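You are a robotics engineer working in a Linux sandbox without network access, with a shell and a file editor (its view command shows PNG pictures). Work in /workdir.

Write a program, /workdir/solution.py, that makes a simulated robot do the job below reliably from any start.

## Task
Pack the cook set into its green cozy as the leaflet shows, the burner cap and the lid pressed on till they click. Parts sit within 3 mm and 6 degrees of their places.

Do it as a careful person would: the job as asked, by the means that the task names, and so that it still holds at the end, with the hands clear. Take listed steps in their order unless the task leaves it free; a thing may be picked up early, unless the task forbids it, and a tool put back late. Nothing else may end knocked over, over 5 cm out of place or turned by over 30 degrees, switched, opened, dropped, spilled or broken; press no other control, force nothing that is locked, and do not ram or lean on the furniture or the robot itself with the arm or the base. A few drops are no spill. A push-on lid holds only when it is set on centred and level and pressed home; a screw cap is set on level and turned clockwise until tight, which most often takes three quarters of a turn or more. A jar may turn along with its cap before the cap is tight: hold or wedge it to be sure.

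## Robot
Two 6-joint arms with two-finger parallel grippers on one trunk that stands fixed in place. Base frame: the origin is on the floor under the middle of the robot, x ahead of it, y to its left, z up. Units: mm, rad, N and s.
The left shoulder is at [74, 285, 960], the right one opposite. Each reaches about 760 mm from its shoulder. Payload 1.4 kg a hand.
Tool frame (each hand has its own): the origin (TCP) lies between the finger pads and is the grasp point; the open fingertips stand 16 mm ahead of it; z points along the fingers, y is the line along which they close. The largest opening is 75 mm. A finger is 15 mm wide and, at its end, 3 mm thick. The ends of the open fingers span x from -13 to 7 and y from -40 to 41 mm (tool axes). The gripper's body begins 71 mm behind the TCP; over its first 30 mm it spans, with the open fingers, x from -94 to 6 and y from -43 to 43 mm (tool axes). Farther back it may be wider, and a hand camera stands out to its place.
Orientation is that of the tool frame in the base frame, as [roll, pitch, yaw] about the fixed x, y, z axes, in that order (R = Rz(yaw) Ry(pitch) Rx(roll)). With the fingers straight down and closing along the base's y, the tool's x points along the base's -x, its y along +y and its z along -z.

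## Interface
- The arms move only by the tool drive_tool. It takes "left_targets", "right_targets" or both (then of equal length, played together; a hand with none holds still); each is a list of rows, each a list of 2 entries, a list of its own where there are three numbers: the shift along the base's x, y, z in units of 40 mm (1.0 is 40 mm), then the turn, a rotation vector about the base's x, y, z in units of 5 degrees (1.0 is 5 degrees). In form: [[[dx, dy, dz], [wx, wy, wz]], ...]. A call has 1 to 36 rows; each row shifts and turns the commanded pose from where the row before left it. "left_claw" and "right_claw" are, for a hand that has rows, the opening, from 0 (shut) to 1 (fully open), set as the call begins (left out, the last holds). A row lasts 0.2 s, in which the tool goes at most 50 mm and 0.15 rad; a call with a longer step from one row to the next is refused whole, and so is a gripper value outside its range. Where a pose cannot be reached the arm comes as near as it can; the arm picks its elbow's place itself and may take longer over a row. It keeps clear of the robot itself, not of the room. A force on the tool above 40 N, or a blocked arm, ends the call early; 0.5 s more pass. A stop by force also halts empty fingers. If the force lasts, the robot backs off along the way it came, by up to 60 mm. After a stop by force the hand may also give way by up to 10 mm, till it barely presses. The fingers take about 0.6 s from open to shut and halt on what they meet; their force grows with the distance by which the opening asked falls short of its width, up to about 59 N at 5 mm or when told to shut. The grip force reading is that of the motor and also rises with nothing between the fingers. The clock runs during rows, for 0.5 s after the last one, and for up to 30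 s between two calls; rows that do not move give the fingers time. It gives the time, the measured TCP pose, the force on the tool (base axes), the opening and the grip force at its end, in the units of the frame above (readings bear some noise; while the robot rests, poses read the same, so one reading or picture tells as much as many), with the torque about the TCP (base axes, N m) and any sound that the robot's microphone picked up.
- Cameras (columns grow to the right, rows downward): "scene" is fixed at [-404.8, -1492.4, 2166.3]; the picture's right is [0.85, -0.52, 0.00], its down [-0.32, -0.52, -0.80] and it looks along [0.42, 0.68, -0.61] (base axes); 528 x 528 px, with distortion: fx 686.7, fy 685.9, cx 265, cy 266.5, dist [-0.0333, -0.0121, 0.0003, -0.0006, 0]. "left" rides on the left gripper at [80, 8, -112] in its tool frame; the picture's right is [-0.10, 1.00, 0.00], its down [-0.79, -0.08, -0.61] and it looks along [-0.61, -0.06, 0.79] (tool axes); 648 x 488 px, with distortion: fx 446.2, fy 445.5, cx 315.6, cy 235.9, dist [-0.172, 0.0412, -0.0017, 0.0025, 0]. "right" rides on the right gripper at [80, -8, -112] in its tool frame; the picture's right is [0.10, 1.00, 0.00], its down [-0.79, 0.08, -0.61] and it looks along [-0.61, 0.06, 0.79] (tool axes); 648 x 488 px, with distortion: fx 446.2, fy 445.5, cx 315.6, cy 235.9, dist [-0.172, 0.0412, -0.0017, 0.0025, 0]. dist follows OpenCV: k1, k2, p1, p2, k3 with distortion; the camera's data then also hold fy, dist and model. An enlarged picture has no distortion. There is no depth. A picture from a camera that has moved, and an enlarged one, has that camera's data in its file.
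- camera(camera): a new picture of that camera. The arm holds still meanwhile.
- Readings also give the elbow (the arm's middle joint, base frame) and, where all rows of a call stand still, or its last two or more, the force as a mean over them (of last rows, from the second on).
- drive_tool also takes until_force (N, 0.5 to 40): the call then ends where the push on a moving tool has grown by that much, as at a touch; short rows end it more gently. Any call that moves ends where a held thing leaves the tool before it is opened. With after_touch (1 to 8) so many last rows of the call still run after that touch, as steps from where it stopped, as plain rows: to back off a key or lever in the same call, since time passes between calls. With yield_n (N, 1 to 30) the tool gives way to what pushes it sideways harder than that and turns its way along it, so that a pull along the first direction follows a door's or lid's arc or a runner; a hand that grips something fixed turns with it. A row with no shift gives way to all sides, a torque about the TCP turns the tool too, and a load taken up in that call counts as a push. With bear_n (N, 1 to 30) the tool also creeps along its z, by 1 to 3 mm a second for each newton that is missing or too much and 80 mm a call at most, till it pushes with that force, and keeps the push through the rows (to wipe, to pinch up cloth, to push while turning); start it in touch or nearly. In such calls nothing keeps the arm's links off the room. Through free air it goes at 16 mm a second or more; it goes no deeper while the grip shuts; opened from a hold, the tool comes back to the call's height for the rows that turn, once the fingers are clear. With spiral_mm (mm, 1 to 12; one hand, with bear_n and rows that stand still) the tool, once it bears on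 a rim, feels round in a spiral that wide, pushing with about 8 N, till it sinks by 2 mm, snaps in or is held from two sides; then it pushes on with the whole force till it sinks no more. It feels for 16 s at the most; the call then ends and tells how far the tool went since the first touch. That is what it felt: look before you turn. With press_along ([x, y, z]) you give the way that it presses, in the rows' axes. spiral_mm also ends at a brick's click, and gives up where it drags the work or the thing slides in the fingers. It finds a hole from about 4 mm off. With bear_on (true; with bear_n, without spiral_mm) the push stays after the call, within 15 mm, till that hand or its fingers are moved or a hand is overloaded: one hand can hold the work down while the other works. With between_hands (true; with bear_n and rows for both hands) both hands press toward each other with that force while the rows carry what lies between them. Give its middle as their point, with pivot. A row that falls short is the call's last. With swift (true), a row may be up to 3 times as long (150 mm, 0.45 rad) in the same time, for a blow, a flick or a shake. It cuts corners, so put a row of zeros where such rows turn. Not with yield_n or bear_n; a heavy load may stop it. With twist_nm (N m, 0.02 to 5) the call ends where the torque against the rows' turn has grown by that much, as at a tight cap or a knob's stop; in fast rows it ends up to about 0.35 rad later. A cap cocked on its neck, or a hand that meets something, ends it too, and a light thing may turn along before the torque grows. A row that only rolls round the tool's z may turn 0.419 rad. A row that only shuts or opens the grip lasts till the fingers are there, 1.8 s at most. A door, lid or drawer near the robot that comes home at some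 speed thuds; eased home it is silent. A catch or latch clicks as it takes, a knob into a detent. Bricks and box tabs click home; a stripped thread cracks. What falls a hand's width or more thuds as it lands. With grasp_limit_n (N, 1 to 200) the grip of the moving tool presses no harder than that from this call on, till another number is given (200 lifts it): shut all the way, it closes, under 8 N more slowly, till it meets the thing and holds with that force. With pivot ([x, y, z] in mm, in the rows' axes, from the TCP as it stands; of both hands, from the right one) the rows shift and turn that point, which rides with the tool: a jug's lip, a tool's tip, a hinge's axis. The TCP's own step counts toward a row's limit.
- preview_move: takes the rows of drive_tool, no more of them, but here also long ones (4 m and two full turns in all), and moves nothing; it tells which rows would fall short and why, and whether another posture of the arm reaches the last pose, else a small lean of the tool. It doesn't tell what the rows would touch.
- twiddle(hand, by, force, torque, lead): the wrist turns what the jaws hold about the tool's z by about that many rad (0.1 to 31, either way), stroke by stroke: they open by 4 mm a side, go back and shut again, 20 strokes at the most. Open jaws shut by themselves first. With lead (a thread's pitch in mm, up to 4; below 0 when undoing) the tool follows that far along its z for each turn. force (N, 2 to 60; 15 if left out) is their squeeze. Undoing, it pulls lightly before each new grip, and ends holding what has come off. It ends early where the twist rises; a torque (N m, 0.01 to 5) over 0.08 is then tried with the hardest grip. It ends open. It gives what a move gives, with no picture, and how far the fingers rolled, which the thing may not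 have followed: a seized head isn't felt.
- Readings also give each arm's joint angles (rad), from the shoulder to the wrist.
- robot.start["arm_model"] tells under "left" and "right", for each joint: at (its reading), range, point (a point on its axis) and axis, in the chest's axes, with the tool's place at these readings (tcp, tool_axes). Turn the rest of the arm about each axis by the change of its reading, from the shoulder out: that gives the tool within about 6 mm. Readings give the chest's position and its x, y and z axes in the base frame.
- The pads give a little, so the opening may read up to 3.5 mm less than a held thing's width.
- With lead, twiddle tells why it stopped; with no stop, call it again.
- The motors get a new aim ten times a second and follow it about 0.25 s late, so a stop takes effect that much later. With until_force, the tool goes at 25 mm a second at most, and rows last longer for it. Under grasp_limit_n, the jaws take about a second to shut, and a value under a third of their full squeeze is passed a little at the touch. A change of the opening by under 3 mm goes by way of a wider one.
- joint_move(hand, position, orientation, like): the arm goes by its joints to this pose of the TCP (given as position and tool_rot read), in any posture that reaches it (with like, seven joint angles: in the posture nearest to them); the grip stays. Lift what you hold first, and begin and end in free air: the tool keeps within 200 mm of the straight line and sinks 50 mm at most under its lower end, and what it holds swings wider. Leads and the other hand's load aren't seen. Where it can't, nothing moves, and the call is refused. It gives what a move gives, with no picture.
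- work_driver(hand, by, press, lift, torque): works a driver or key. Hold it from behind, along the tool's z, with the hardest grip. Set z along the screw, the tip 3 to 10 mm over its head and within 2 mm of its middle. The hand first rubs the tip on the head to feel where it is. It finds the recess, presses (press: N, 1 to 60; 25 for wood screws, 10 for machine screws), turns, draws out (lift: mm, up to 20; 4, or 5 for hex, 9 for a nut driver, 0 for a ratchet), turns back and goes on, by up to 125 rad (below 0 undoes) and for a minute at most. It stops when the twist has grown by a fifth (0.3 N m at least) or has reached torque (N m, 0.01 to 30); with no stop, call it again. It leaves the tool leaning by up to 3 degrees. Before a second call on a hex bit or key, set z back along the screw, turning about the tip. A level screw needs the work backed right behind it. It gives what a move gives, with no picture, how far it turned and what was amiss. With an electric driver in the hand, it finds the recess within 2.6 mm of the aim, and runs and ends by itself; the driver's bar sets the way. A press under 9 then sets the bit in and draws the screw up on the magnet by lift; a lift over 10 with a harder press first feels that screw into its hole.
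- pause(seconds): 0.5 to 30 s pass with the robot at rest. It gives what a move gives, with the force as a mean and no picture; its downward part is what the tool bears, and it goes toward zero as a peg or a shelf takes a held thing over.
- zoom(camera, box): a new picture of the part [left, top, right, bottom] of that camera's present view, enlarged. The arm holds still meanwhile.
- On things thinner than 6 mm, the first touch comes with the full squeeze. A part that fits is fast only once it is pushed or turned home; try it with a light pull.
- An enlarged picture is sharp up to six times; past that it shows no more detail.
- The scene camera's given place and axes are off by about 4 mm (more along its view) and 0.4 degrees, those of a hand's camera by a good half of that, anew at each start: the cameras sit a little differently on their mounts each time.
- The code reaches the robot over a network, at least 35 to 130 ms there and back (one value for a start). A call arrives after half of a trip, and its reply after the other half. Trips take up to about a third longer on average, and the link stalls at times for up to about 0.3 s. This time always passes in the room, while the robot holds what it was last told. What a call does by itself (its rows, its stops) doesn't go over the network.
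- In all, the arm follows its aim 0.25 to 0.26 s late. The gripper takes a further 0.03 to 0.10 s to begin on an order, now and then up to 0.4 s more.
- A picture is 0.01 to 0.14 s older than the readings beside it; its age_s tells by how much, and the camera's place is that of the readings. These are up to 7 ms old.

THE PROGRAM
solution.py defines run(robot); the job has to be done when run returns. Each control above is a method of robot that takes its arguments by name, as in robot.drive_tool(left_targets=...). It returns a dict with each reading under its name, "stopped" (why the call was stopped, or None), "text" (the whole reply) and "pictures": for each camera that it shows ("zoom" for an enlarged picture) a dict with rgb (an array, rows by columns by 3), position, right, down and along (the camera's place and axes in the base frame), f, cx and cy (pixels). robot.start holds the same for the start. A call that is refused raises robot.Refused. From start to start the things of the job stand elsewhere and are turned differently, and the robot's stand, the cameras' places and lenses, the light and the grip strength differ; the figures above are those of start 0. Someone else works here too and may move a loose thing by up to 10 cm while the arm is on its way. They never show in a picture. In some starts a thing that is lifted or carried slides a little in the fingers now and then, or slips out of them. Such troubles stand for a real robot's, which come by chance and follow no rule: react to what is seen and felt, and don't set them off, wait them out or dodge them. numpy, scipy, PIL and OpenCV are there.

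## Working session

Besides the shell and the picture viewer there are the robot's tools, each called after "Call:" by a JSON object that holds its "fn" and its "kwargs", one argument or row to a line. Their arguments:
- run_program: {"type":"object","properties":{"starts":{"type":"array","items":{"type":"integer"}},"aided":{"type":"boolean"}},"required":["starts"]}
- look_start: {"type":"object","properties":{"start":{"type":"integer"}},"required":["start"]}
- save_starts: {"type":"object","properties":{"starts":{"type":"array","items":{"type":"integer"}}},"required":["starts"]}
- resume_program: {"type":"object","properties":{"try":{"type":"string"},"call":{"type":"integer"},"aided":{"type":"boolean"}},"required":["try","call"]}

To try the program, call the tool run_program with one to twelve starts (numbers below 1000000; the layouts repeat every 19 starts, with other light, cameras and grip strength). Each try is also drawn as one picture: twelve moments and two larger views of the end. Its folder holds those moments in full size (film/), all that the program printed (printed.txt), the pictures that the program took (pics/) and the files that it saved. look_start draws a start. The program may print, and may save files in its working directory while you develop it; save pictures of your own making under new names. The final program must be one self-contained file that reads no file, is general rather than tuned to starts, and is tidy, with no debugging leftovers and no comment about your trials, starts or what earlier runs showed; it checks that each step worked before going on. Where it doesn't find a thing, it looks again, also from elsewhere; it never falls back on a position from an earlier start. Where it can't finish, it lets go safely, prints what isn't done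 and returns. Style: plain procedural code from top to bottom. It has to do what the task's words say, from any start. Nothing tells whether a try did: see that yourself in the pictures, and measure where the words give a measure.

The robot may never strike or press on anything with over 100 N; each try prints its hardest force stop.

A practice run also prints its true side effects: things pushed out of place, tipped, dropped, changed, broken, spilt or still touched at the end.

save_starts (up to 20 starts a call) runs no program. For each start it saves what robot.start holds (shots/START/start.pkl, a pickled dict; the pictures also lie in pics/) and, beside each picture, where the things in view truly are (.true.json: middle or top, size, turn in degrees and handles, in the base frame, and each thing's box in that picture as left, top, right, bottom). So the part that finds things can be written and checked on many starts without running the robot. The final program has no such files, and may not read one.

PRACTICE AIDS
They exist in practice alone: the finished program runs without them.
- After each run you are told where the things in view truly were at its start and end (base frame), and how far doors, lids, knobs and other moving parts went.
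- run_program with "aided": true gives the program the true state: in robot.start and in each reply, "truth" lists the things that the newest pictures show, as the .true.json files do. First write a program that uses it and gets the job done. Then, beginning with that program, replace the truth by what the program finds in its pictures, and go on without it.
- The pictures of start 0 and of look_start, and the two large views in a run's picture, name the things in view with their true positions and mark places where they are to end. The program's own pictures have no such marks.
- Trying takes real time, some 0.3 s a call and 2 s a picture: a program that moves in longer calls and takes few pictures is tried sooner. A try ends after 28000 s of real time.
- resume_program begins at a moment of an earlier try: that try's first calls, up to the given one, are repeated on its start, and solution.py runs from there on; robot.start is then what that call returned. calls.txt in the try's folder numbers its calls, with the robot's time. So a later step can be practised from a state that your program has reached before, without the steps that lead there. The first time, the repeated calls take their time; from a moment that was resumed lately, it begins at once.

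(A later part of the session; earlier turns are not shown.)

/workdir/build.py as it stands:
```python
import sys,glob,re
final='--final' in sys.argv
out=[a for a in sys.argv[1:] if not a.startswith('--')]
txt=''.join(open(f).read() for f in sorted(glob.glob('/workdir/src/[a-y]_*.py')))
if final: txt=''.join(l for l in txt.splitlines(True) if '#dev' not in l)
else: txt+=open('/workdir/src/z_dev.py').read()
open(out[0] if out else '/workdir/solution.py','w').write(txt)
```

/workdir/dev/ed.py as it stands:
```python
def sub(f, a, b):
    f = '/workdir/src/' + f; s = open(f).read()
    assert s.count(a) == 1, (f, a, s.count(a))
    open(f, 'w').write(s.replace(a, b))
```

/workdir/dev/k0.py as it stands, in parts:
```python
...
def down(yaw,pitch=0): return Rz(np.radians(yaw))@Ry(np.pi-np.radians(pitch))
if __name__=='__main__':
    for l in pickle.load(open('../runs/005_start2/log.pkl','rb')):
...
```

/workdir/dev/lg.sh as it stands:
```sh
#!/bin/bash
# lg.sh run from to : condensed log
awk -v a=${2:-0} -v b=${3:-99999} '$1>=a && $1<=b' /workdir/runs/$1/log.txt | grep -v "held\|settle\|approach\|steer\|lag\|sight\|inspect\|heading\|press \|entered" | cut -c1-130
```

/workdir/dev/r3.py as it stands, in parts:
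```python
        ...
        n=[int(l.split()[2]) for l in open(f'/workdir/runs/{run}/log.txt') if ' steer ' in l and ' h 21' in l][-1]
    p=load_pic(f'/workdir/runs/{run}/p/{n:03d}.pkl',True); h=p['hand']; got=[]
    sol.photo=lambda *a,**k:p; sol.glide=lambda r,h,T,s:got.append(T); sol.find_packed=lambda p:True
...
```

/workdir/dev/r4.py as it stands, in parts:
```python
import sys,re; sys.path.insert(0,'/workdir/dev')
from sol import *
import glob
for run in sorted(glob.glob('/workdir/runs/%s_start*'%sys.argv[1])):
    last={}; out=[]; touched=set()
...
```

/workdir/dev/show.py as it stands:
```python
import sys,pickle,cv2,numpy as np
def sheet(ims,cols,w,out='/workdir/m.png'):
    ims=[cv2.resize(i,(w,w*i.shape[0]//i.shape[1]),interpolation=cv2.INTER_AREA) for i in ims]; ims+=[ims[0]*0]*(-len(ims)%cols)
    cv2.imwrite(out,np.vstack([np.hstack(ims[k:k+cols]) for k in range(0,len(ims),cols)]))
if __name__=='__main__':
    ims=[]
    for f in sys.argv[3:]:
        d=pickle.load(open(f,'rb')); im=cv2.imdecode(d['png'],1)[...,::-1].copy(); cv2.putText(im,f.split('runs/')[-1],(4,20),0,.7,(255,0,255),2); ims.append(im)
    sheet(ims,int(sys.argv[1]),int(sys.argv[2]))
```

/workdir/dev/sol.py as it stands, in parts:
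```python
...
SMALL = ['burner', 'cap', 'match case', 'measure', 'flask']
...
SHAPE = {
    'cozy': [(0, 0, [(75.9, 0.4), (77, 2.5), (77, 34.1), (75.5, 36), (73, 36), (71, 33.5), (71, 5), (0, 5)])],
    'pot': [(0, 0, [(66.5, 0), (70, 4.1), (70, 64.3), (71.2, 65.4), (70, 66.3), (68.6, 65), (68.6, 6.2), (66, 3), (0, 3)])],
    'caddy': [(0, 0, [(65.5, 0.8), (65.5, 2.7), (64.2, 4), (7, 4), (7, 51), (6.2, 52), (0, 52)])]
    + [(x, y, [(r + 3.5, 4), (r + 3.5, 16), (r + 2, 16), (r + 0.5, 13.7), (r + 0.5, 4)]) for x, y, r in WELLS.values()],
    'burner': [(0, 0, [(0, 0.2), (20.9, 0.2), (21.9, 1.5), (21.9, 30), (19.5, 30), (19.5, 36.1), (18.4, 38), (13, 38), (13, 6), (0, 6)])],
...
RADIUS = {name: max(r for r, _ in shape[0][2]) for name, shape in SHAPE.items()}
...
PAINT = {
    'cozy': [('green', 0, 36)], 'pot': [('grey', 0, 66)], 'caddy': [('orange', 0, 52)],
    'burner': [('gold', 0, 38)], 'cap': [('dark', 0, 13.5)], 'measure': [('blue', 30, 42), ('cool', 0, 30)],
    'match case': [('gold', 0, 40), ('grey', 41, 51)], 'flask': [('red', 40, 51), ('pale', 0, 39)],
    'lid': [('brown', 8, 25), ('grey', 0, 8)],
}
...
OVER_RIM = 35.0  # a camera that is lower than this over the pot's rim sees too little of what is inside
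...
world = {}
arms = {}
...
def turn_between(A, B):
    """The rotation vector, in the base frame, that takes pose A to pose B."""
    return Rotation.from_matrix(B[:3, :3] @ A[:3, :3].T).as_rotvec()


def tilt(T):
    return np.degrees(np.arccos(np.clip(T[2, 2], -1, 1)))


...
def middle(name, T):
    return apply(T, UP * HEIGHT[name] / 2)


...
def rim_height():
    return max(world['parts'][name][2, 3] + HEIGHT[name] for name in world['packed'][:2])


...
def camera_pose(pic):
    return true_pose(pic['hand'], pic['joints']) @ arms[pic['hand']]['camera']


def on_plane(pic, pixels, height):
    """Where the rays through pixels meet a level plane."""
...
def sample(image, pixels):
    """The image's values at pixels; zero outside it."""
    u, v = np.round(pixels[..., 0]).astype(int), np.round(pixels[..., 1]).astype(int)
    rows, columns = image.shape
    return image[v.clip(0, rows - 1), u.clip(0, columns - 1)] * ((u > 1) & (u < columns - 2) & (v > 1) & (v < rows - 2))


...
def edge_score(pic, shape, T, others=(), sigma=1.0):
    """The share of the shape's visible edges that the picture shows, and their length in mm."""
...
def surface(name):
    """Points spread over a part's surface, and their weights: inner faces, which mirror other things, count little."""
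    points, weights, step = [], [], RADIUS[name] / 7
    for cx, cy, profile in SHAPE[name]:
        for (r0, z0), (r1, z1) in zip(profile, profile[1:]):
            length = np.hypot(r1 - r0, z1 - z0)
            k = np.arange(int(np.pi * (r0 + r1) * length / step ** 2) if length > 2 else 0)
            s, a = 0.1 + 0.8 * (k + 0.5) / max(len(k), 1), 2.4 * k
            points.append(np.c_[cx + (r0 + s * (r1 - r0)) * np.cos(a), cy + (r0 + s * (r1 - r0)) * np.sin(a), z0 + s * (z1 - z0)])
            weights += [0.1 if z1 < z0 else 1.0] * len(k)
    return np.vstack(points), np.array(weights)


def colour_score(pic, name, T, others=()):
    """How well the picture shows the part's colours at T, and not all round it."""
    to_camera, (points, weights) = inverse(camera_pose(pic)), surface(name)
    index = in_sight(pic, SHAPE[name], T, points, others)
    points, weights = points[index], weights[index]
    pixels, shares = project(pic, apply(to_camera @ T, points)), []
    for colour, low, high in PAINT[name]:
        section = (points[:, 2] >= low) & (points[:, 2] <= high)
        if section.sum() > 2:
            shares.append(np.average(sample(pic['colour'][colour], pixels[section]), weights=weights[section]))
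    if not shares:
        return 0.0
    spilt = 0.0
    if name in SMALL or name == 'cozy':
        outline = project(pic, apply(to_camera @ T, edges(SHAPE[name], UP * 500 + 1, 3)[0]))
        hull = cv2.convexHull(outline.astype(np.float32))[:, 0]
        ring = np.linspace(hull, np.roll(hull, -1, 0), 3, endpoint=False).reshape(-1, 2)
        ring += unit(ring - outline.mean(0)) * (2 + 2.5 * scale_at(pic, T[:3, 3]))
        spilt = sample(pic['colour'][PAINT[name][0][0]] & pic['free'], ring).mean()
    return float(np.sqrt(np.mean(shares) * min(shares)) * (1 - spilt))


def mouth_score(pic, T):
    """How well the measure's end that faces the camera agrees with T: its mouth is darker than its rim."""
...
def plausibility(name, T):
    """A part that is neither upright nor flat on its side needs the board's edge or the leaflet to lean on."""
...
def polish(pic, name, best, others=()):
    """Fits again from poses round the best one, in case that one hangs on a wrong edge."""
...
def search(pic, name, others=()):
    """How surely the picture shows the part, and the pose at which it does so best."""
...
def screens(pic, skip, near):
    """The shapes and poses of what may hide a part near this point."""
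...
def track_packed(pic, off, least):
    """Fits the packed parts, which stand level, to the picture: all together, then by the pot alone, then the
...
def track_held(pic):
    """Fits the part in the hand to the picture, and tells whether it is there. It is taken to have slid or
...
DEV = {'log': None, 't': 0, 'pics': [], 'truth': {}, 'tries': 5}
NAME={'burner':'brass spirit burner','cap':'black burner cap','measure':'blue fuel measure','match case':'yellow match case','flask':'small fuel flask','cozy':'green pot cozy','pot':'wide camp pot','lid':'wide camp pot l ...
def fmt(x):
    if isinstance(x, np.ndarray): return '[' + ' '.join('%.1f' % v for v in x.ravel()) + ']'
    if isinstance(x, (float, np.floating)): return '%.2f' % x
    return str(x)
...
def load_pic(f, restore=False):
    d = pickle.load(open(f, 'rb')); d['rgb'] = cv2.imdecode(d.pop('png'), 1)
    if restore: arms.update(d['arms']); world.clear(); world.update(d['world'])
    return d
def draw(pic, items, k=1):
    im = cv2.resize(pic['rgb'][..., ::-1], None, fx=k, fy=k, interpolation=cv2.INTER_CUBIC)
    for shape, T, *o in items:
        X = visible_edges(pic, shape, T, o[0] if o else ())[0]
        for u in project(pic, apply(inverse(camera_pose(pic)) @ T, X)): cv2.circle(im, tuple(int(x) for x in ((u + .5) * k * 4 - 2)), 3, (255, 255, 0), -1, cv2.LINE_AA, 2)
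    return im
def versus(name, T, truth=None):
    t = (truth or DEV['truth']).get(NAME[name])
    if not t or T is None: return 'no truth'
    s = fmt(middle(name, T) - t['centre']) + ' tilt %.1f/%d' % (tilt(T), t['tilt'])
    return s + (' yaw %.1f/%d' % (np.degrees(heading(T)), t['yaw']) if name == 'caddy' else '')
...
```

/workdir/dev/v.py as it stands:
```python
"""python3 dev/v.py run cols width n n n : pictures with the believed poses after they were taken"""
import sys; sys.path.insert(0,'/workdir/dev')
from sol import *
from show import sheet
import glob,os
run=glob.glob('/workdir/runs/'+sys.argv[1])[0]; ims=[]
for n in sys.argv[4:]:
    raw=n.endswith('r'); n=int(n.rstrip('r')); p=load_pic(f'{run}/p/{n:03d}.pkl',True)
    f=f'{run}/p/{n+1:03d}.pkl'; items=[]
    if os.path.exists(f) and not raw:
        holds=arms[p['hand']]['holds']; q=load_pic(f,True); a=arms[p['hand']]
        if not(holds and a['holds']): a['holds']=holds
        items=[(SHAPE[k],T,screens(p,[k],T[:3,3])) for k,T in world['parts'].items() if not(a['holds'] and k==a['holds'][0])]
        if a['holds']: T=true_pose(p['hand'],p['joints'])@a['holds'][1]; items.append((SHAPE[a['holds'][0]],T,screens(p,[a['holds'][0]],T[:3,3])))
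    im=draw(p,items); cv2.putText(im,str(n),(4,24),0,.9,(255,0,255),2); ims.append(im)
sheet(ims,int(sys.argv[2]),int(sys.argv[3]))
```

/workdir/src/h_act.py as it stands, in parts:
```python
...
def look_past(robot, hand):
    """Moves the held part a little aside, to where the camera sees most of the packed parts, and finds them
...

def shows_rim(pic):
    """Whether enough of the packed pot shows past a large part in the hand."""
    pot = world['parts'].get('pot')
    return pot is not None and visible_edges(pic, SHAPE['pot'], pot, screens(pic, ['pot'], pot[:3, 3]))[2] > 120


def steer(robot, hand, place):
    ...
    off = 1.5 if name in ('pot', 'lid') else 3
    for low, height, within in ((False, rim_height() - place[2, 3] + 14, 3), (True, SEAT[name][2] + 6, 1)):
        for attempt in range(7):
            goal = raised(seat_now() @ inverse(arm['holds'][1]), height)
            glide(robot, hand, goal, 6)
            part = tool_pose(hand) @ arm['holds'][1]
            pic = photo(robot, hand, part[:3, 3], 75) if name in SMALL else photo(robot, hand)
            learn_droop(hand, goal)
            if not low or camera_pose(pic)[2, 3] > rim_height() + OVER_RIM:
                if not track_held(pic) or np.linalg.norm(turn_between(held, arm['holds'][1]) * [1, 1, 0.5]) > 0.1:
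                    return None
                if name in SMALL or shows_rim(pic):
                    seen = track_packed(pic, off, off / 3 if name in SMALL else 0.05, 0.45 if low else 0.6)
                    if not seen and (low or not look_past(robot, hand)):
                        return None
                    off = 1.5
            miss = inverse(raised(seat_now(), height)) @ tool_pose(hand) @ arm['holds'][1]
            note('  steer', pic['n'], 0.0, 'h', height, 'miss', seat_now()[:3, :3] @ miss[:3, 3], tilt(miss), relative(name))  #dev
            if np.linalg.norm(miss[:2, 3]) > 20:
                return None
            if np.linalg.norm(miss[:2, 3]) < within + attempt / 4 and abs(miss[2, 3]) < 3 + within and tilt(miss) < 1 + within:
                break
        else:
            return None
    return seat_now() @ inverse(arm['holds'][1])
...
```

```bash
cd /workdir; rm -rf dev/src_025; cp -r src dev/src_025; dev/lg.sh 025_start14 100 | cut -c1-125 | head -90
```

```text
  103 confirm caddy right 18 0.86 [1.1 -7.6 1.1] tilt 0.6/0 yaw -92.8/-90 
  118 confirm burner left 19 0.76 [9.0 -10.1 2.2] tilt 0.2/0 
  130 confirm match case right 20 0.72 [-4.7 -13.2 0.5] tilt 0.8/0 
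  135 confirm measure right 21 0.38 [12.5 -9.5 -11.3] tilt 27.8/0 
  157 confirm measure right 26 0.39 [-3.7 -11.1 0.5] tilt 0.8/0 
  253 confirm measure right 43 0.39 [-4.0 -10.4 0.8] tilt 0.8/0 
  259 confirm measure right 44 0.41 [-3.9 -12.1 0.2] tilt 1.0/0 
  341 confirm flask right 57 0.67 [-9.7 -13.3 0.7] tilt 89.5/90 
  353 confirm cap right 58 0.58 [-2.8 -6.5 2.6] tilt 0.4/0 
  363 confirm pot left 59 0.60 [7.1 -5.5 2.5] tilt 0.5/0 
  363 PLAN pot right True g0 lean 30 cost 0.4 (pick 0.3 put 0.1)
  375    packed 61 0.86 2159.07 [-1.0 0.5 0.6]
  390   grip width 2.50 off [0.6 -0.6 -0.7]
  395   past [-0.0 -90.0 10.0] -25.87
  399    packed 66 0.84 901.09 [-0.1 0.0 -1.4]
  442    packed 72 0.87 2656.68 [5.6 -2.4 1.1]
  442 seated? pot 73 0.84 miss [-0.0 -0.2 0.2] 0.15 yaw -50.0 TRUE pot-cozy [1.0 -1.0] est [0.0 0.0]
  446 confirm caddy right 74 0.86 [1.0 -8.8 0.7] tilt 0.5/0 yaw -93.0/-90 
  446 moved? measure 0.52 [-0.8 -27.6 -16.9] tilt 129.2/0
  455 confirm measure right 76 0.49 [-3.5 -11.0 0.2] tilt 0.9/0 
  455 PLAN caddy right True g0 lean 15 cost 0.3 (pick 0.1 put 0.2)
  470   grip width 12.70 off [-0.1 -0.1 -0.1]
  478    packed 80 0.73 391.18 [0.3 4.0 -0.0]
  481    packed 81 0.84 309.83 [-2.9 -2.1 0.0]
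  484    packed 82 0.87 344.98 [0.1 0.0 -0.0]
  487    packed 83 0.86 654.10 [0.2 0.1 -0.0]
  491    packed 84 0.85 438.23 [-0.9 1.0 -0.0]
  494    packed 85 0.87 581.78 [0.4 -0.4 0.0]
  516    packed 86 0.81 4232.25 [2.6 -2.3 0.8]
  516 seated? caddy 87 0.85 miss [0.9 1.2 0.7] 0.10 yaw -0.1 TRUE [1.0 -1.0 0.1] t0
  525 confirm burner left 88 0.77 [9.0 -9.9 2.3] tilt 0.2/0 
  525 PLAN burner right True g1 lean 35 cost 1.7 (pick 1.4 put 0.3)
  549   grip width 42.10 off [0.6 0.8 0.2]
  556    packed 93 0.83 1394.89 [-4.3 2.9 -1.0]
  559    packed 94 0.83 1283.04 [-0.1 -0.3 -0.0]
  564    packed 95 0.74 1946.17 [0.5 -0.0 -0.7]
  567    packed 96 0.73 1965.42 [-0.4 0.8 0.1]
  570    packed 97 0.75 1899.98 [0.2 0.0 -0.2]
  589    packed 98 0.86 4426.54 [3.1 -1.1 2.0]
  589 seated? burner 99 0.80 miss [0.3 -0.4 0.4] 0.08 yaw 135.4 TRUE [0.4 0.0 0.0] t0
  596 confirm cap right 100 0.53 [-3.1 -7.4 1.8] tilt 0.9/0 
  596 PLAN cap right True g1 lean 20 cost 3.3 (pick 1.4 put 1.9)
  596 route right room 12
  614   grip width 43.70 off [-0.5 -0.1 0.2]
  623    packed 105 0.88 2130.82 [-2.8 0.9 -0.4]
  627    packed 106 0.88 2190.66 [-0.5 1.7 -0.0]
  630    packed 107 0.88 2155.76 [0.6 -1.6 0.0]
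  633    packed 108 0.88 2232.62 [-0.4 1.1 -0.3]
  645 REPLY right None {'heard': 'snap'}
  657    packed 109 0.86 4336.79 [4.2 -3.7 0.4]
  657 seated? cap 110 0.76 miss [0.7 0.3 0.1] 0.28 yaw 85.2 TRUE [0.0 0.0 0.2] t0
  662 confirm match case right 111 0.67 [-5.7 -15.3 0.9] tilt 0.8/0 
  662 PLAN match case right True g0 lean 15 cost 0.5 (pick 0.1 put 0.4)
  674   grip width 20.80 off [0.1 -0.7 1.8]
  683    packed 116 0.86 3559.40 [-1.4 2.2 0.4]
  686    packed 117 0.87 3622.41 [-0.4 0.0 0.1]
  691    packed 118 0.84 2869.98 [-0.4 1.1 -0.5]
  694    packed 119 0.83 2842.31 [0.0 -0.4 0.4]
  712    packed 120 0.85 4424.46 [1.0 -2.0 0.0]
  712 seated? match case 121 0.68 miss [-0.0 0.6 -0.4] 0.28 yaw 114.9 TRUE [0.0 0.0 0.5] t0
  716 confirm measure right 122 0.39 [-3.7 -10.9 0.7] tilt 0.9/0 
  731 confirm measure right 124 0.41 [-3.5 -10.7 0.1] tilt 1.1/0 
  752 confirm measure right 129 0.40 [-3.8 -11.6 0.3] tilt 0.9/0 
  847 confirm measure right 146 0.38 [-3.6 -10.9 0.4] tilt 1.0/0 
  852 confirm measure right 147 0.46 [-3.7 -9.9 0.1] tilt 0.9/0 
  856 confirm measure right 148 0.38 [-3.4 -9.3 0.3] tilt 0.8/0 
  861 confirm measure right 149 0.46 [11.5 -22.4 -15.7] tilt 27.5/0 
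  861 PLAN measure right True g1 lean 10 cost 1.2 (pick 0.7 put 0.5)
  872 confirm measure right 152 0.41 [-3.8 -10.3 0.1] tilt 0.9/0 
  886 confirm measure right 154 0.41 [-3.5 -10.5 0.2] tilt 1.1/0 
  908 confirm measure right 159 0.41 [-4.0 -11.4 0.4] tilt 0.9/0 
 1003 confirm measure right 176 0.40 [-3.9 -10.5 0.7] tilt 0.9/0 
 1007 confirm measure right 177 0.39 [-4.0 -10.6 0.4] tilt 0.9/0 
 1011 confirm measure right 178 0.40 [-3.2 -9.4 0.6] tilt 0.9/0 
 1016 confirm measure right 179 0.51 [14.0 -17.9 -19.9] tilt 27.1/0 
 1020 confirm measure right 180 0.38 [-3.7 -10.2 0.2] tilt 1.0/0 
 1024 confirm measure right 181 0.40 [-3.4 -9.5 0.3] tilt 1.0/0 
```

```bash
cd /workdir; for s in 13 16 17 18 7 27 11; do echo "== $s: $(grep PLAN runs/025_start$s/log.txt | awk '{n=$3; if(n=="match"){printf "%s:%s:%s ", n, substr($6,1,1), $9} else printf "%s:%s:%s ", n, substr($5,1,1), $8}')"; grep "REPLY\|LOST\|route\|entered False" runs/025_start$s/log.txt | grep -v "None {'heard': 'snap'}" | cut -c1-120; done
```

```text
== 13: pot:T:20 caddy:T:20 burner:T:30 cap:T:25 match:T:10 measure:T:35 flask:T:30 lid:T:20 
== 16: pot:T:30 caddy:T:30 burner:T:35 cap:T:20 match:T:15 measure:T:10 flask:T:25 lid:T:35 lid:T:35 
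  602 REPLY left stopped in row 9 (left hand): the held thing left the tool; the commanded pose is now the measured one 
  605 LOST lid 0.20
== 17: pot:T:20 caddy:T:10 burner:T:40 cap:T:35 match:T:25 measure:T:35 flask:T:20 lid:T:20 
   37 route right room -0
== 18: pot:T:25 caddy:F:30 caddy:F:30 caddy:T:35 burner:T:35 cap:T:50 match:F:-65 match:F:-40 match:T:15 measure:T:40 flask:T:50 lid:T:50 
    3 route left room -3
   38 route right room -18
   57 route right room -2
  255 REPLY right stopped in row 7 (right hand): the held thing left the tool; the commanded pose is now the measured on
  255 LOST caddy 0.10
== 7: pot:T:25 caddy:T:40 burner:T:45 burner:T:45 cap:T:45 match:T:35 measure:F:-65 measure:F:-40 measure:T:40 measure:T:40 flask:T:45 lid:T:40 
  364 REPLY right stopped in row 4 (right hand): the held thing left the tool; the commanded pose is now the measured on
  364 LOST burner 0.10
  445   entered False TRUE [5.0 4.0 12.0] t2
  637   entered False TRUE [7.6 0.0 12.5] t2
== 27: pot:T:30 caddy:T:25 burner:T:35 cap:T:-15 match:T:25 measure:T:15 flask:T:40 lid:T:30 
== 11: pot:T:30 caddy:T:15 burner:T:40 cap:T:15 match:F:115 match:F:-40 match:T:10 measure:T:5 flask:F:95 flask:F:60 flask:T:50 lid:T:35 
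    0 route right room 12
```

```bash
cd /workdir; python3 build.py dev/sol.py; cat > dev/r5.py <<'E'
import sys,re; sys.path.insert(0,'/workdir/dev')
from sol import *
from show import sheet
DEV['stdout']=True; DEV['mouth']=0
run=sys.argv[1]; name=sys.argv[2].replace('_',' '); ims=[]
for n in map(int,sys.argv[3:]):
    p=load_pic(f'/workdir/runs/{run}/p/{n:03d}.pkl',True)
    s,T=search(p,name); s,T=polish(p,name,(s,T))
    print(n,'%.2f'%s,versus(name,T,p['truth']),'edge',fmt(np.array(edge_score(p,SHAPE[name],T))*[10,1]),'colour %.2f'%colour_score(p,name,T),'mouth %.2f'%mouth_score(p,T),'cast',arms[p['hand']]['cast'])
    im=draw(p,[(SHAPE[name],T)]); ims.append(im)
    m=p['rgb'][...,::-1].copy(); 
    for (c,*_),col in zip(PAINT[name][::-1],[(0,255,0),(255,0,255)]): m[p['colour'][c]]=(m[p['colour'][c]]*.6+np.array(col)*.4)
    ims.append(m)
sheet(ims,4,390)
E
OMP_NUM_THREADS=1 python3 dev/r5.py 025_start14 measure 21 26 122 149
```

```text
21 0.39 [-3.5 -10.0 0.3] tilt 1.0/0 edge [9.0 293.7] colour 0.43 mouth 1.00 cast [-0.04878609 -0.09094673]
26 0.39 [-3.7 -11.1 0.5] tilt 0.8/0 edge [8.9 289.0] colour 0.44 mouth 1.00 cast [-0.04878609 -0.09094673]
122 0.39 [-3.7 -10.9 0.6] tilt 0.9/0 edge [8.9 288.1] colour 0.44 mouth 1.00 cast [-0.04878609 -0.09094673]
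149 0.46 [11.5 -22.4 -15.7] tilt 27.5/0 edge [6.1 306.9] colour 1.00 mouth 1.00 cast [-0.04878609 -0.09094673]
```

View /workdir/m.png

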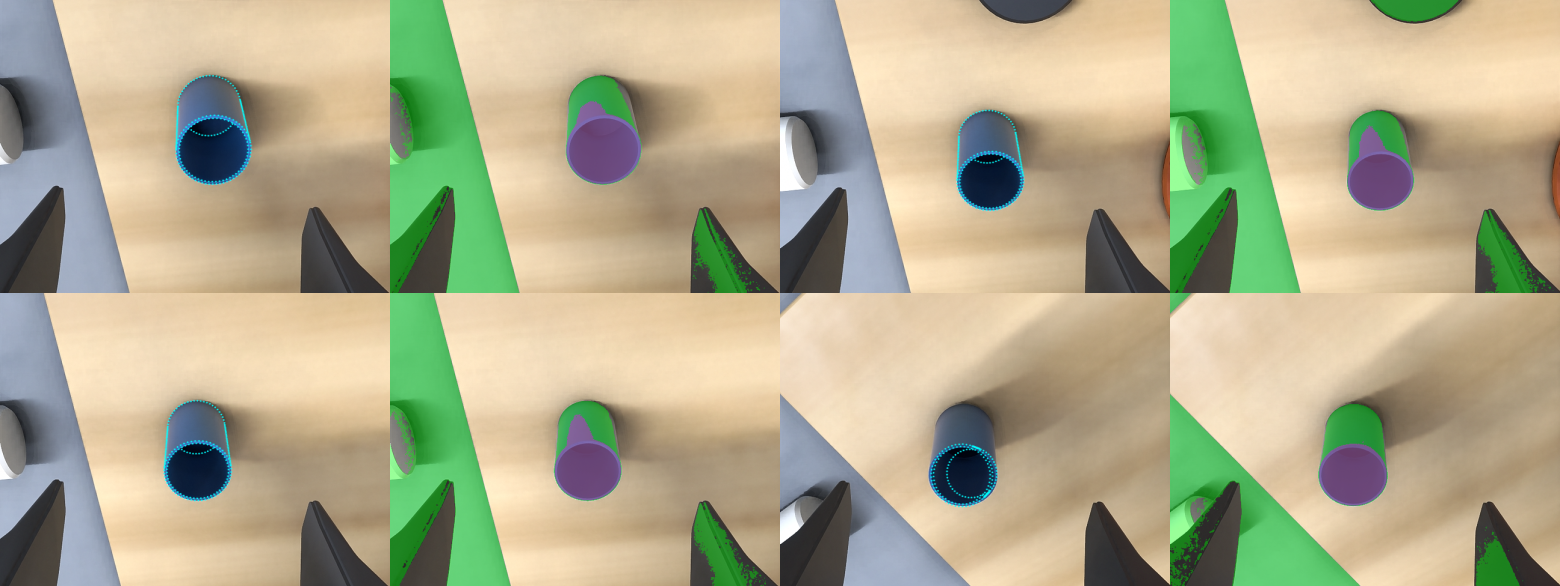

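```bash
cd /workdir; f() { awk -v a=$2 -v b=$3 '$1>=a && $1<=b' runs/025_start$1/log.txt | grep -v "settle\|packed\|approach" | cut -c1-135; echo; }; f 16 590 630; f 18 248 285; f 7 355 475; f 7 612 640 | head -14
```

```text
  594     lag [-0.8 -1.1 -0.8]
  596   grip width 20.80 off [-1.5 0.0 -0.4]
  597   held 104 0.54 0.54 moved [-0.7 0.2 -0.0] [-0.2 0.4 0.1]
  597   heading 0.00 0.38
  602 REPLY left stopped in row 9 (left hand): the held thing left the tool; the commanded pose is now the measured one {'stopped in ro
  605 LOST lid 0.20
  612 confirm lid left 105 0.67 [5.3 -4.1 1.4] tilt 0.6/0 
  616 confirm lid left 106 0.79 [3.5 -4.5 1.0] tilt 0.4/0 
  616 PLAN lid left True g0 lean 35 cost 0.9 (pick 0.5 put 0.4)
  621 inspect left 108 TRUE pot-cozy [1.0 0.0] est [0.0 0.0]

  250     lag [-0.3 -0.4 -0.8]
  251   grip width 12.80 off [-0.7 0.3 -0.3]
  253   held 41 0.78 0.78 moved [-0.3 0.1 -0.1] [-0.1 0.0 -0.1]
  253   heading 0.00 0.05
  255 REPLY right stopped in row 7 (right hand): the held thing left the tool; the commanded pose is now the measured one {'stopped in 
  255 LOST caddy 0.10
  262 confirm caddy right 42 0.84 [-6.5 -18.7 -0.9] tilt 0.3/0 yaw 13.9/15 
  268 confirm caddy right 43 0.83 [-8.8 -23.0 -2.8] tilt 0.4/0 yaw 13.5/15 
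  276 PLAN caddy right False g0 lean 30 cost 6.4 (pick 0.6 put 0.1)

  360     lag [-0.2 -0.1 0.7]
  362   grip width 42.50 off [0.8 0.7 0.4]
  364 REPLY right stopped in row 4 (right hand): the held thing left the tool; the commanded pose is now the measured one {'stopped in 
  364 LOST burner 0.10
  372 confirm burner right 56 0.67 [-7.8 -6.8 -1.1] tilt 0.1/0 
  372 moved? flask 0.51 [77.9 11.6 -9.0] tilt 179.8/0
  381 confirm flask right 58 0.70 [-8.6 -6.9 -2.3] tilt 0.3/0 
  386 confirm flask right 59 0.59 [-7.9 -7.1 -2.0] tilt 0.5/0 
  386 PLAN burner right True g1 lean 45 cost 4.5 (pick 1.3 put 3.2)
  398     lag [-0.3 0.1 0.2]
  400   grip width 42.60 off [0.0 -0.2 0.1]
  401   held 62 0.76 0.76 moved [-0.3 -0.2 0.1] [0.1 0.2 -0.1]
  401   heading 0.00 2.04
  409   held 63 0.76 0.76 moved [0.1 0.0 0.2] [0.0 0.3 -0.0]
  409   steer 63 0.00 h 73.27 miss [-3.9 -4.0 -3.0] 1.39 TRUE [-4.0 -3.0 70.0] t1
  412   held 64 0.76 0.76 moved [0.1 -0.0 -0.1] [0.0 0.1 -0.0]
  412   steer 64 0.00 h 73.27 miss [-1.3 -1.6 -7.2] 0.52 TRUE [-1.0 -1.0 66.0] t0
  415   held 65 0.76 0.76 moved [-0.0 0.0 0.1] [-0.0 0.0 0.0]
  415   steer 65 0.00 h 73.27 miss [0.1 -0.1 1.8] 0.13 TRUE [0.0 1.0 75.0] t0
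  420   steer 66 0.00 h 18 miss [-0.8 -0.6 -2.5] 0.30 TRUE [0.0 1.0 15.0] t0
  423   steer 67 0.00 h 18 miss [-0.4 0.4 -1.7] 0.26 TRUE [0.0 2.0 16.0] t0
  428     lag [4.3 1.4 8.7]
  434     lag [2.9 1.7 7.0]
  440     lag [3.0 2.0 5.7]
  445   entered False TRUE [5.0 4.0 12.0] t2
  452   held 68 0.76 0.76 moved [-0.2 0.1 -0.0] [-0.0 -0.2 0.0]
  452   heading 0.00 2.26
  457   held 69 0.76 0.76 moved [0.2 -0.1 -0.0] [0.0 0.3 -0.0]
  457   steer 69 0.00 h 73.18 miss [-0.2 -2.4 -2.8] 0.91 TRUE [-1.0 -1.0 70.0] t1
  462   steer 70 0.00 h 18 miss [-2.2 -1.5 -3.3] 0.50 TRUE [-1.0 -1.0 15.0] t1
  464   steer 71 0.00 h 18 miss [-2.1 -2.5 -3.0] 0.53 TRUE [-1.0 -1.0 15.0] t1
  467   steer 72 0.00 h 18 miss [-1.4 -0.3 -0.3] 0.07 TRUE [0.0 1.0 18.0] t0
  472     lag [0.3 -0.1 2.0]
  472   entered True TRUE [0.1 1.0 7.0] t0
  475     lag [1.3 0.1 1.0]

  613   held 96 0.83 0.83 moved [0.5 0.0 -0.7] [-0.0 0.1 0.0]
  613   steer 96 0.00 h 18 miss [1.6 -0.5 1.3] 0.09 TRUE [5.6 -1.0 18.5] t1
  616   held 97 0.79 0.79 moved [-0.1 -0.1 0.2] [0.0 0.1 -0.0]
  616   steer 97 0.00 h 18 miss [0.5 -0.1 -2.4] 0.12 TRUE [4.6 -1.0 14.5] t1
  622     lag [3.4 1.6 7.9]
  627     lag [3.1 -0.1 7.2]
  633     lag [1.9 0.6 6.3]
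  637   entered False TRUE [7.6 0.0 12.5] t2
```

```bash
cd /workdir; awk '$1>=560 && $1<=680' runs/025_start7/log.txt | grep -v "settle\|approach\|lag" | cut -c1-125 | head -40; python3 dev/v.py 025_start7 3 520 94 95 97
```

```text
  571    packed 86 0.85 3698.58 [-0.2 -0.3 2.2]
  571 inspect right 86 TRUE pot-cozy [0.0 1.0] est [0.0 0.0]
  571 seated? cap 87 0.71 miss [0.5 0.2 -0.1] 0.36 yaw -40.2 TRUE [0.0 0.0 0.2] t0
  576 confirm match case right 88 0.71 [-6.3 -7.8 -1.6] tilt 0.5/0 
  576 PLAN match case right True g1 lean 35 cost 3.1 (pick 0.6 put 2.5)
  594   grip width 20.60 off [1.4 -1.2 0.3]
  595   held 92 0.82 0.82 moved [0.3 0.2 -0.3] [-0.2 -0.1 0.1]
  595   heading 0.00 0.95
  602   held 93 0.81 0.81 moved [0.0 -0.2 -0.0] [-0.0 -0.2 0.0]
  602    packed 93 0.87 2750.42 [-0.0 -0.8 -0.7]
  602   steer 93 0.00 h 73.05 miss [-0.9 1.4 -2.0] 0.24 TRUE [-0.4 0.0 71.5] t0
  607   held 94 0.81 0.81 moved [1.3 -0.1 -1.6] [0.0 0.3 -0.0]
  607    packed 94 0.83 2278.76 [-1.3 0.3 0.0]
  607   steer 94 0.00 h 18 miss [-2.1 0.8 0.7] 0.42 TRUE [0.6 0.0 18.5] t0
  610   held 95 0.70 0.70 moved [0.5 0.0 -0.6] [0.0 0.2 -0.0]
  610    packed 95 0.83 2180.24 [0.5 -0.9 0.3]
  610   steer 95 0.00 h 18 miss [-4.8 0.1 -4.5] 0.63 TRUE [-0.4 -1.0 13.5] t0
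  613   held 96 0.83 0.83 moved [0.5 0.0 -0.7] [-0.0 0.1 0.0]
  613    packed 96 0.83 2294.60 [-1.4 -0.3 -0.2]
  613   steer 96 0.00 h 18 miss [1.6 -0.5 1.3] 0.09 TRUE [5.6 -1.0 18.5] t1
  616   held 97 0.79 0.79 moved [-0.1 -0.1 0.2] [0.0 0.1 -0.0]
  616    packed 97 0.83 2198.02 [-0.0 -0.4 0.8]
  616   steer 97 0.00 h 18 miss [0.5 -0.1 -2.4] 0.12 TRUE [4.6 -1.0 14.5] t1
  637   entered False TRUE [7.6 0.0 12.5] t2
  644   held 98 0.80 0.80 moved [-2.1 0.0 2.6] [0.1 -0.6 -0.1]
  644   heading 5.00 0.82
  649   held 99 0.81 0.81 moved [-0.0 -0.0 0.0] [-0.1 -0.3 0.1]
  649    packed 99 0.85 2813.31 [0.9 -0.3 -0.8]
  649   steer 99 0.00 h 73.01 miss [-0.7 0.4 -1.8] 0.34 TRUE [-0.4 0.0 71.5] t0
  654   held 100 0.81 0.81 moved [1.1 -0.0 -1.4] [0.0 0.4 -0.0]
  654    packed 100 0.83 2341.91 [-1.3 -0.3 0.3]
  654   steer 100 0.00 h 18 miss [-0.1 -0.9 0.8] 0.27 TRUE [1.6 -1.0 18.5] t0
  660   entered True TRUE [-0.4 0.0 3.5] t0
  672    packed 101 0.81 3894.29 [0.9 -1.1 0.6]
  672 inspect right 101 TRUE pot-cozy [1.0 0.0] est [0.0 0.0]
  672 seated? match case 102 0.67 miss [-0.4 0.8 -0.4] 0.49 yaw -174.8 TRUE [0.6 1.0 0.5] t0
  676 confirm measure right 103 0.74 [-6.4 -0.6 0.3] tilt 89.8/90 
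  676 moved? flask 0.53 [59.2 -63.1 -13.8] tilt 91.6/0
```

View /workdir/m.png

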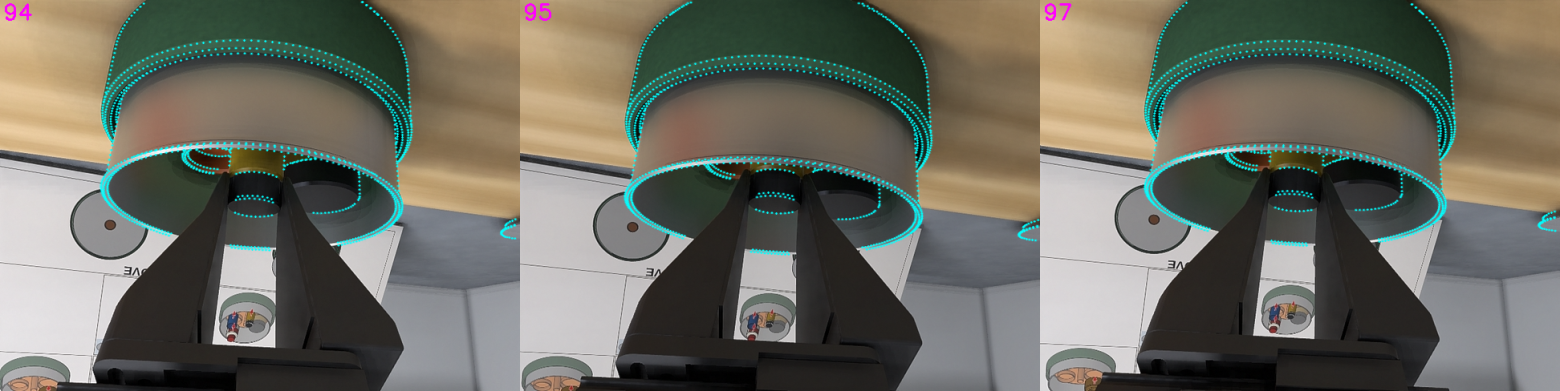

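```bash
cd /workdir; cat > /tmp/e3.py <<'E'
import sys; sys.path.insert(0,'/workdir/dev')
from ed import sub
sub('h_act.py','''            if not low or camera_pose(pic)[2, 3] > rim_height() + OVER_RIM:
                if not track_held(pic) or np.linalg.norm(turn_between(held, arm['holds'][1]) * [1, 1, 0.5]) > 0.1:
                    return None
                if name in SMALL or shows_rim(pic):
                    seen = track_packed(pic, off, off / 3 if name in SMALL else 0.05, 0.45 if low else 0.6)
                    if not seen and (low or not look_past(robot, hand)):
                        return None
                    off = 1.5
''','''            if not low and not (track_held(pic) and np.linalg.norm(turn_between(held, arm['holds'][1]) * [1, 1, 0.5]) < 0.1):
                return None
            if shows_seat(pic, name, low):
                seen = track_packed(pic, off, off / 3 if name in SMALL else 0.05, 0.45 if low else 0.6)
                if not seen and (low or not look_past(robot, hand)):
                    return None
                off = 1.5
''')
sub('h_act.py','''def shows_rim(pic):
    """Whether enough of the packed pot shows past a large part in the hand."""
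    pot =''','''def shows_seat(pic, name, low):
    """Whether the picture shows enough of the packed parts, past the pot's wall and the held part, to steer by."""
    if name in SMALL:
        return not low or camera_pose(pic)[2, 3] > rim_height() + OVER_RIM
    pot =''')
sub('e_fit.py','''    """Points spread over a part's surface, and their weights: inner faces, which mirror other things, count little."""
    points, weights, step''','''    """Points spread over a part's surface, and which of them lie on its inner faces."""
    points, inner, step''')
sub('e_fit.py','''            weights += [0.1 if z1 < z0 else 1.0] * len(k)
    return np.vstack(points), np.array(weights)''','''            inner += [z1 < z0] * len(k)
    return np.vstack(points), np.array(inner)''')
sub('e_fit.py','''    """How well the picture shows the part's colours at T, and not all round it."""
    to_camera, (points, weights) =''','''    """How well the picture shows the part's colours at T, and not all round it. As its faces mirror other things,
    either the outer or the inner ones will do."""
    to_camera, (points, inner) =''')
sub('e_fit.py','''    points, weights = points[index], weights[index]
''','''    points, inner = points[index], inner[index]
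''')
sub('e_fit.py','''            shares.append(np.average(sample(pic['colour'][colour], pixels[section]), weights=weights[section]))
''','''            shown = sample(pic['colour'][colour], pixels[section])
            shares.append(max(np.average(shown, weights=0.1 + faces[section]) for faces in (inner, ~inner)))
''')
E
python3 /tmp/e3.py; python3 build.py dev/sol.py; cat > dev/r6.py <<'E'
import sys,re,glob; sys.path.insert(0,'/workdir/dev')
from sol import *
import sol
from multiprocessing import Pool
sol.note=lambda *a:None
jobs=[]
for run in sorted(glob.glob('/workdir/runs/%s_start*'%sys.argv[1])):
    cnt={}
    for l in open(run+'/log.txt'):
        m=re.search(r'confirm (.*) (left|right) (\d+) ([\d.]+)',l)
        if m:
            k=(m[1],float(m[4])>.42); cnt[k]=cnt.get(k,0)+1
            if cnt[k]<=(2 if k[1] else 3): jobs.append((run,m[1],int(m[3]),float(m[4])))
def one(j):
    run,name,n,old=j; p=load_pic(f'{run}/p/{n:03d}.pkl',True); out=[]
    if not p['truth']: return out
    c=camera_pose(p); at=on_plane(p,[[324,244]],world['top']+20)[0]
    others=[name]+([SMALL[(SMALL.index(name)+1+n%4)%5]] if name in SMALL else [{'pot':'lid','lid':'pot','caddy':'cap'}[name]])
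    for nm in others:
        hid=screens(p,[nm],at) if nm==name else ()
        b=search(p,nm,hid)
        if b[0]>.2: b=polish(p,nm,b,hid)
        if b[1] is None: out.append((run[-11:],n,nm,nm==name,old,0,0,0,0,0,None,None)); continue
        s,T=b; t=p['truth'].get(NAME[nm]); e,L=edge_score(p,SHAPE[nm],T,hid)
        d=np.linalg.norm((middle(nm,T)-t['centre'])*[1,1,2.5]) if t else 999; dt=abs(tilt(T)-t['tilt']) if t else 999
        out.append((run[-11:],n,nm,nm==name,old,s,e,colour_score(p,nm,T,hid),L/RADIUS[nm],plausibility(nm,T),d,dt))
    return out
if __name__=='__main__':
    print(len(jobs),flush=True)
    with Pool(2) as P: res=sum(P.map(one,jobs,8),[])
    pickle.dump(res,open('/workdir/dev/r6.pkl','wb'))
E
(OMP_NUM_THREADS=1 timeout 570 python3 dev/r6.py '02[45]'; echo done)
```

```text
275
done
```

```bash
cd /workdir; cat > dev/r7.py <<'E'
import pickle,numpy as np
r=pickle.load(open('/workdir/dev/r6.pkl','rb'))
for nm in ['pot','lid','caddy','burner','cap','match case','measure','flask']:
    good=[x for x in r if x[2]==nm and x[3] and x[10] is not None and x[10]<28 and x[11]<9]
    bad=[x for x in r if x[2]==nm and x[10] is not None and not(x[10]<28 and x[11]<9)]
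    f=lambda x:'%s#%d %.2f(e%.2f c%.2f)'%(x[0][-11:].lstrip('/').replace('_start','.'),x[1],x[5],x[6],x[7])
    good.sort(key=lambda x:x[5]); bad.sort(key=lambda x:-x[5])
    print(nm,len(good),'LOW',*map(f,good[:4])); print('    BAD',len(bad),*[f(x)+' d%.0f t%.0f'%x[10:12] for x in bad[:4]])
E
python3 dev/r7.py; ls -la dev/r6.pkl
```

```text
pot 32 LOW 025.13#23 0.70(e0.72 c0.97) 025.13#15 0.70(e0.72 c0.97) 024.9#29 0.74(e0.75 c0.99) 024.2#15 0.75(e0.75 c1.00)
    BAD 30 024.5#16 0.46(e0.50 c0.97) d290 t12 024.8#17 0.38(e0.56 c0.95) d315 t31 025.27#97 0.36(e0.42 c0.96) d187 t1 024.2#17 0.36(e0.36 c1.00) d308 t0
lid 32 LOW 025.18#134 0.37(e0.48 c0.81) 025.7#18 0.39(e0.66 c0.80) 025.18#16 0.61(e0.71 c0.89) 025.7#146 0.61(e0.79 c0.81)
    BAD 11 024.0#15 0.70(e0.73 c1.00) d78 t0 024.0#24 0.67(e0.72 c1.00) d112 t0 024.0#70 0.61(e0.63 c0.97) d375 t7 025.11#23 0.61(e0.65 c0.98) d69 t2
caddy 32 LOW 024.0#17 0.78(e0.78 c1.00) 024.0#61 0.78(e0.78 c1.00) 024.9#41 0.78(e0.78 c1.00) 024.9#17 0.78(e0.78 c1.00)
    BAD 0
burner 32 LOW 024.5#48 0.68(e0.82 c0.86) 024.5#18 0.71(e0.84 c0.88) 024.0#18 0.74(e0.78 c0.95) 024.0#81 0.74(e0.78 c0.95)
    BAD 5 024.6#74 0.26(e0.38 c0.90) d443 t40 024.7#218 0.25(e0.39 c0.87) d442 t58 025.18#86 0.24(e0.32 c0.79) d448 t76 025.7#22 0.19(e0.35 c0.72) d245 t35
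cap 29 LOW 025.7#25 0.51(e0.89 c0.60) 024.8#60 0.52(e0.87 c0.62) 025.14#100 0.53(e0.91 c0.59) 025.7#75 0.54(e0.91 c0.62)
    BAD 62 024.11#167 0.88(e0.89 c0.98) d28 t1 024.6#19 0.63(e0.68 c0.95) d257 t49 024.11#144 0.58(e0.89 c0.99) d32 t0 024.8#23 0.56(e0.86 c0.67) d9 t17
match case 27 LOW 025.13#71 0.63(e0.79 c0.79) 025.13#19 0.63(e0.76 c0.83) 024.9#24 0.66(e0.74 c0.90) 025.14#111 0.66(e0.79 c0.84)
    BAD 10 024.11#19 0.69(e0.75 c0.92) d29 t0 024.11#22 0.55(e0.85 c0.65) d28 t0 025.11#19 0.54(e0.67 c0.83) d28 t3 025.11#68 0.53(e0.69 c0.81) d28 t3
measure 35 LOW 024.5#20 0.67(e0.74 c0.91) 024.7#235 0.73(e0.74 c0.99) 024.5#122 0.74(e0.74 c0.99) 024.7#28 0.75(e0.76 c0.99)
    BAD 1 024.0#18 0.41(e0.83 c1.00) d37 t119
flask 27 LOW 024.2#90 0.46(e0.72 c0.84) 024.2#23 0.47(e0.74 c0.84) 024.9#93 0.49(e0.79 c0.62) 024.9#26 0.51(e0.81 c0.63)
    BAD 4 025.11#21 0.67(e0.75 c0.89) d30 t1 024.11#22 0.67(e0.75 c0.89) d30 t1 024.11#23 0.62(e0.70 c0.89) d28 t0 025.11#101 0.62(e0.70 c0.88) d30 t0
-rw-r--r-- 1 agent agent 61346 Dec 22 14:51 dev/r6.pkl
```

```bash
cd /workdir; cat > dev/r8.py <<'E'
import sys,re; sys.path.insert(0,'/workdir/dev')
from sol import *
from show import sheet
DEV['stdout']=True; ims=[]
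for a in sys.argv[1:]:
    run,n,name=a.split(':'); name=name.replace('_',' '); run=run.replace('.','_start')
    p=load_pic(f'/workdir/runs/{run}/p/{int(n):03d}.pkl',True)
    s,T=search(p,name); s,T=polish(p,name,(s,T))
    print(a,'%.2f'%s,versus(name,T,p['truth']),'edge',fmt(np.array(edge_score(p,SHAPE[name],T))*[10,1/RADIUS[name]]),'colour %.2f'%colour_score(p,name,T),'plaus',plausibility(name,T),'z %.0f'%(T[2,3]-world['top']))
    im=draw(p,[(SHAPE[name],T)]); cv2.putText(im,a,(4,24),0,.9,(255,0,255),2); ims.append(im)
sheet(ims,4,390)
E
OMP_NUM_THREADS=1 python3 dev/r8.py 024.0:15:lid 024.0:70:lid 025.11:23:lid 024.6:19:cap 025.18:134:lid 025.7:18:lid 024.2:90:flask 025.7:25:cap
```

```text
024.0:15:lid 0.70 [28.2 3.8 -29.1] tilt 8.1/8 edge [7.3 5.1] colour 1.00 plaus 0.96 z -28
024.0:70:lid 0.51 [165.0 -514.2 -9.7] tilt 0.0/8 edge [5.3 6.3] colour 0.97 plaus 1.0 z -8
025.11:23:lid 0.61 [-17.2 -31.8 23.7] tilt 1.5/0 edge [6.5 5.0] colour 0.98 plaus 0.96 z 22
024.6:19:cap 0.63 [16.7 92.4 -95.5] tilt 48.7/0 edge [6.8 7.2] colour 0.95 plaus 0.96 z -103
025.18:134:lid 0.37 [4.5 -14.4 -1.6] tilt 4.1/6 edge [4.8 12.6] colour 0.81 plaus 0.96 z -3
025.7:18:lid 0.39 [1.4 -13.8 0.9] tilt 0.5/6 edge [6.6 3.7] colour 0.80 plaus 1.0 z -0
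024.2:90:flask 0.46 [-11.3 7.2 1.0] tilt 61.5/61 edge [7.2 22.9] colour 0.84 plaus 0.75 z 1
025.7:25:cap 0.51 [-9.2 -8.0 -2.2] tilt 23.2/24 edge [8.9 7.2] colour 0.60 plaus 0.96 z -1
```

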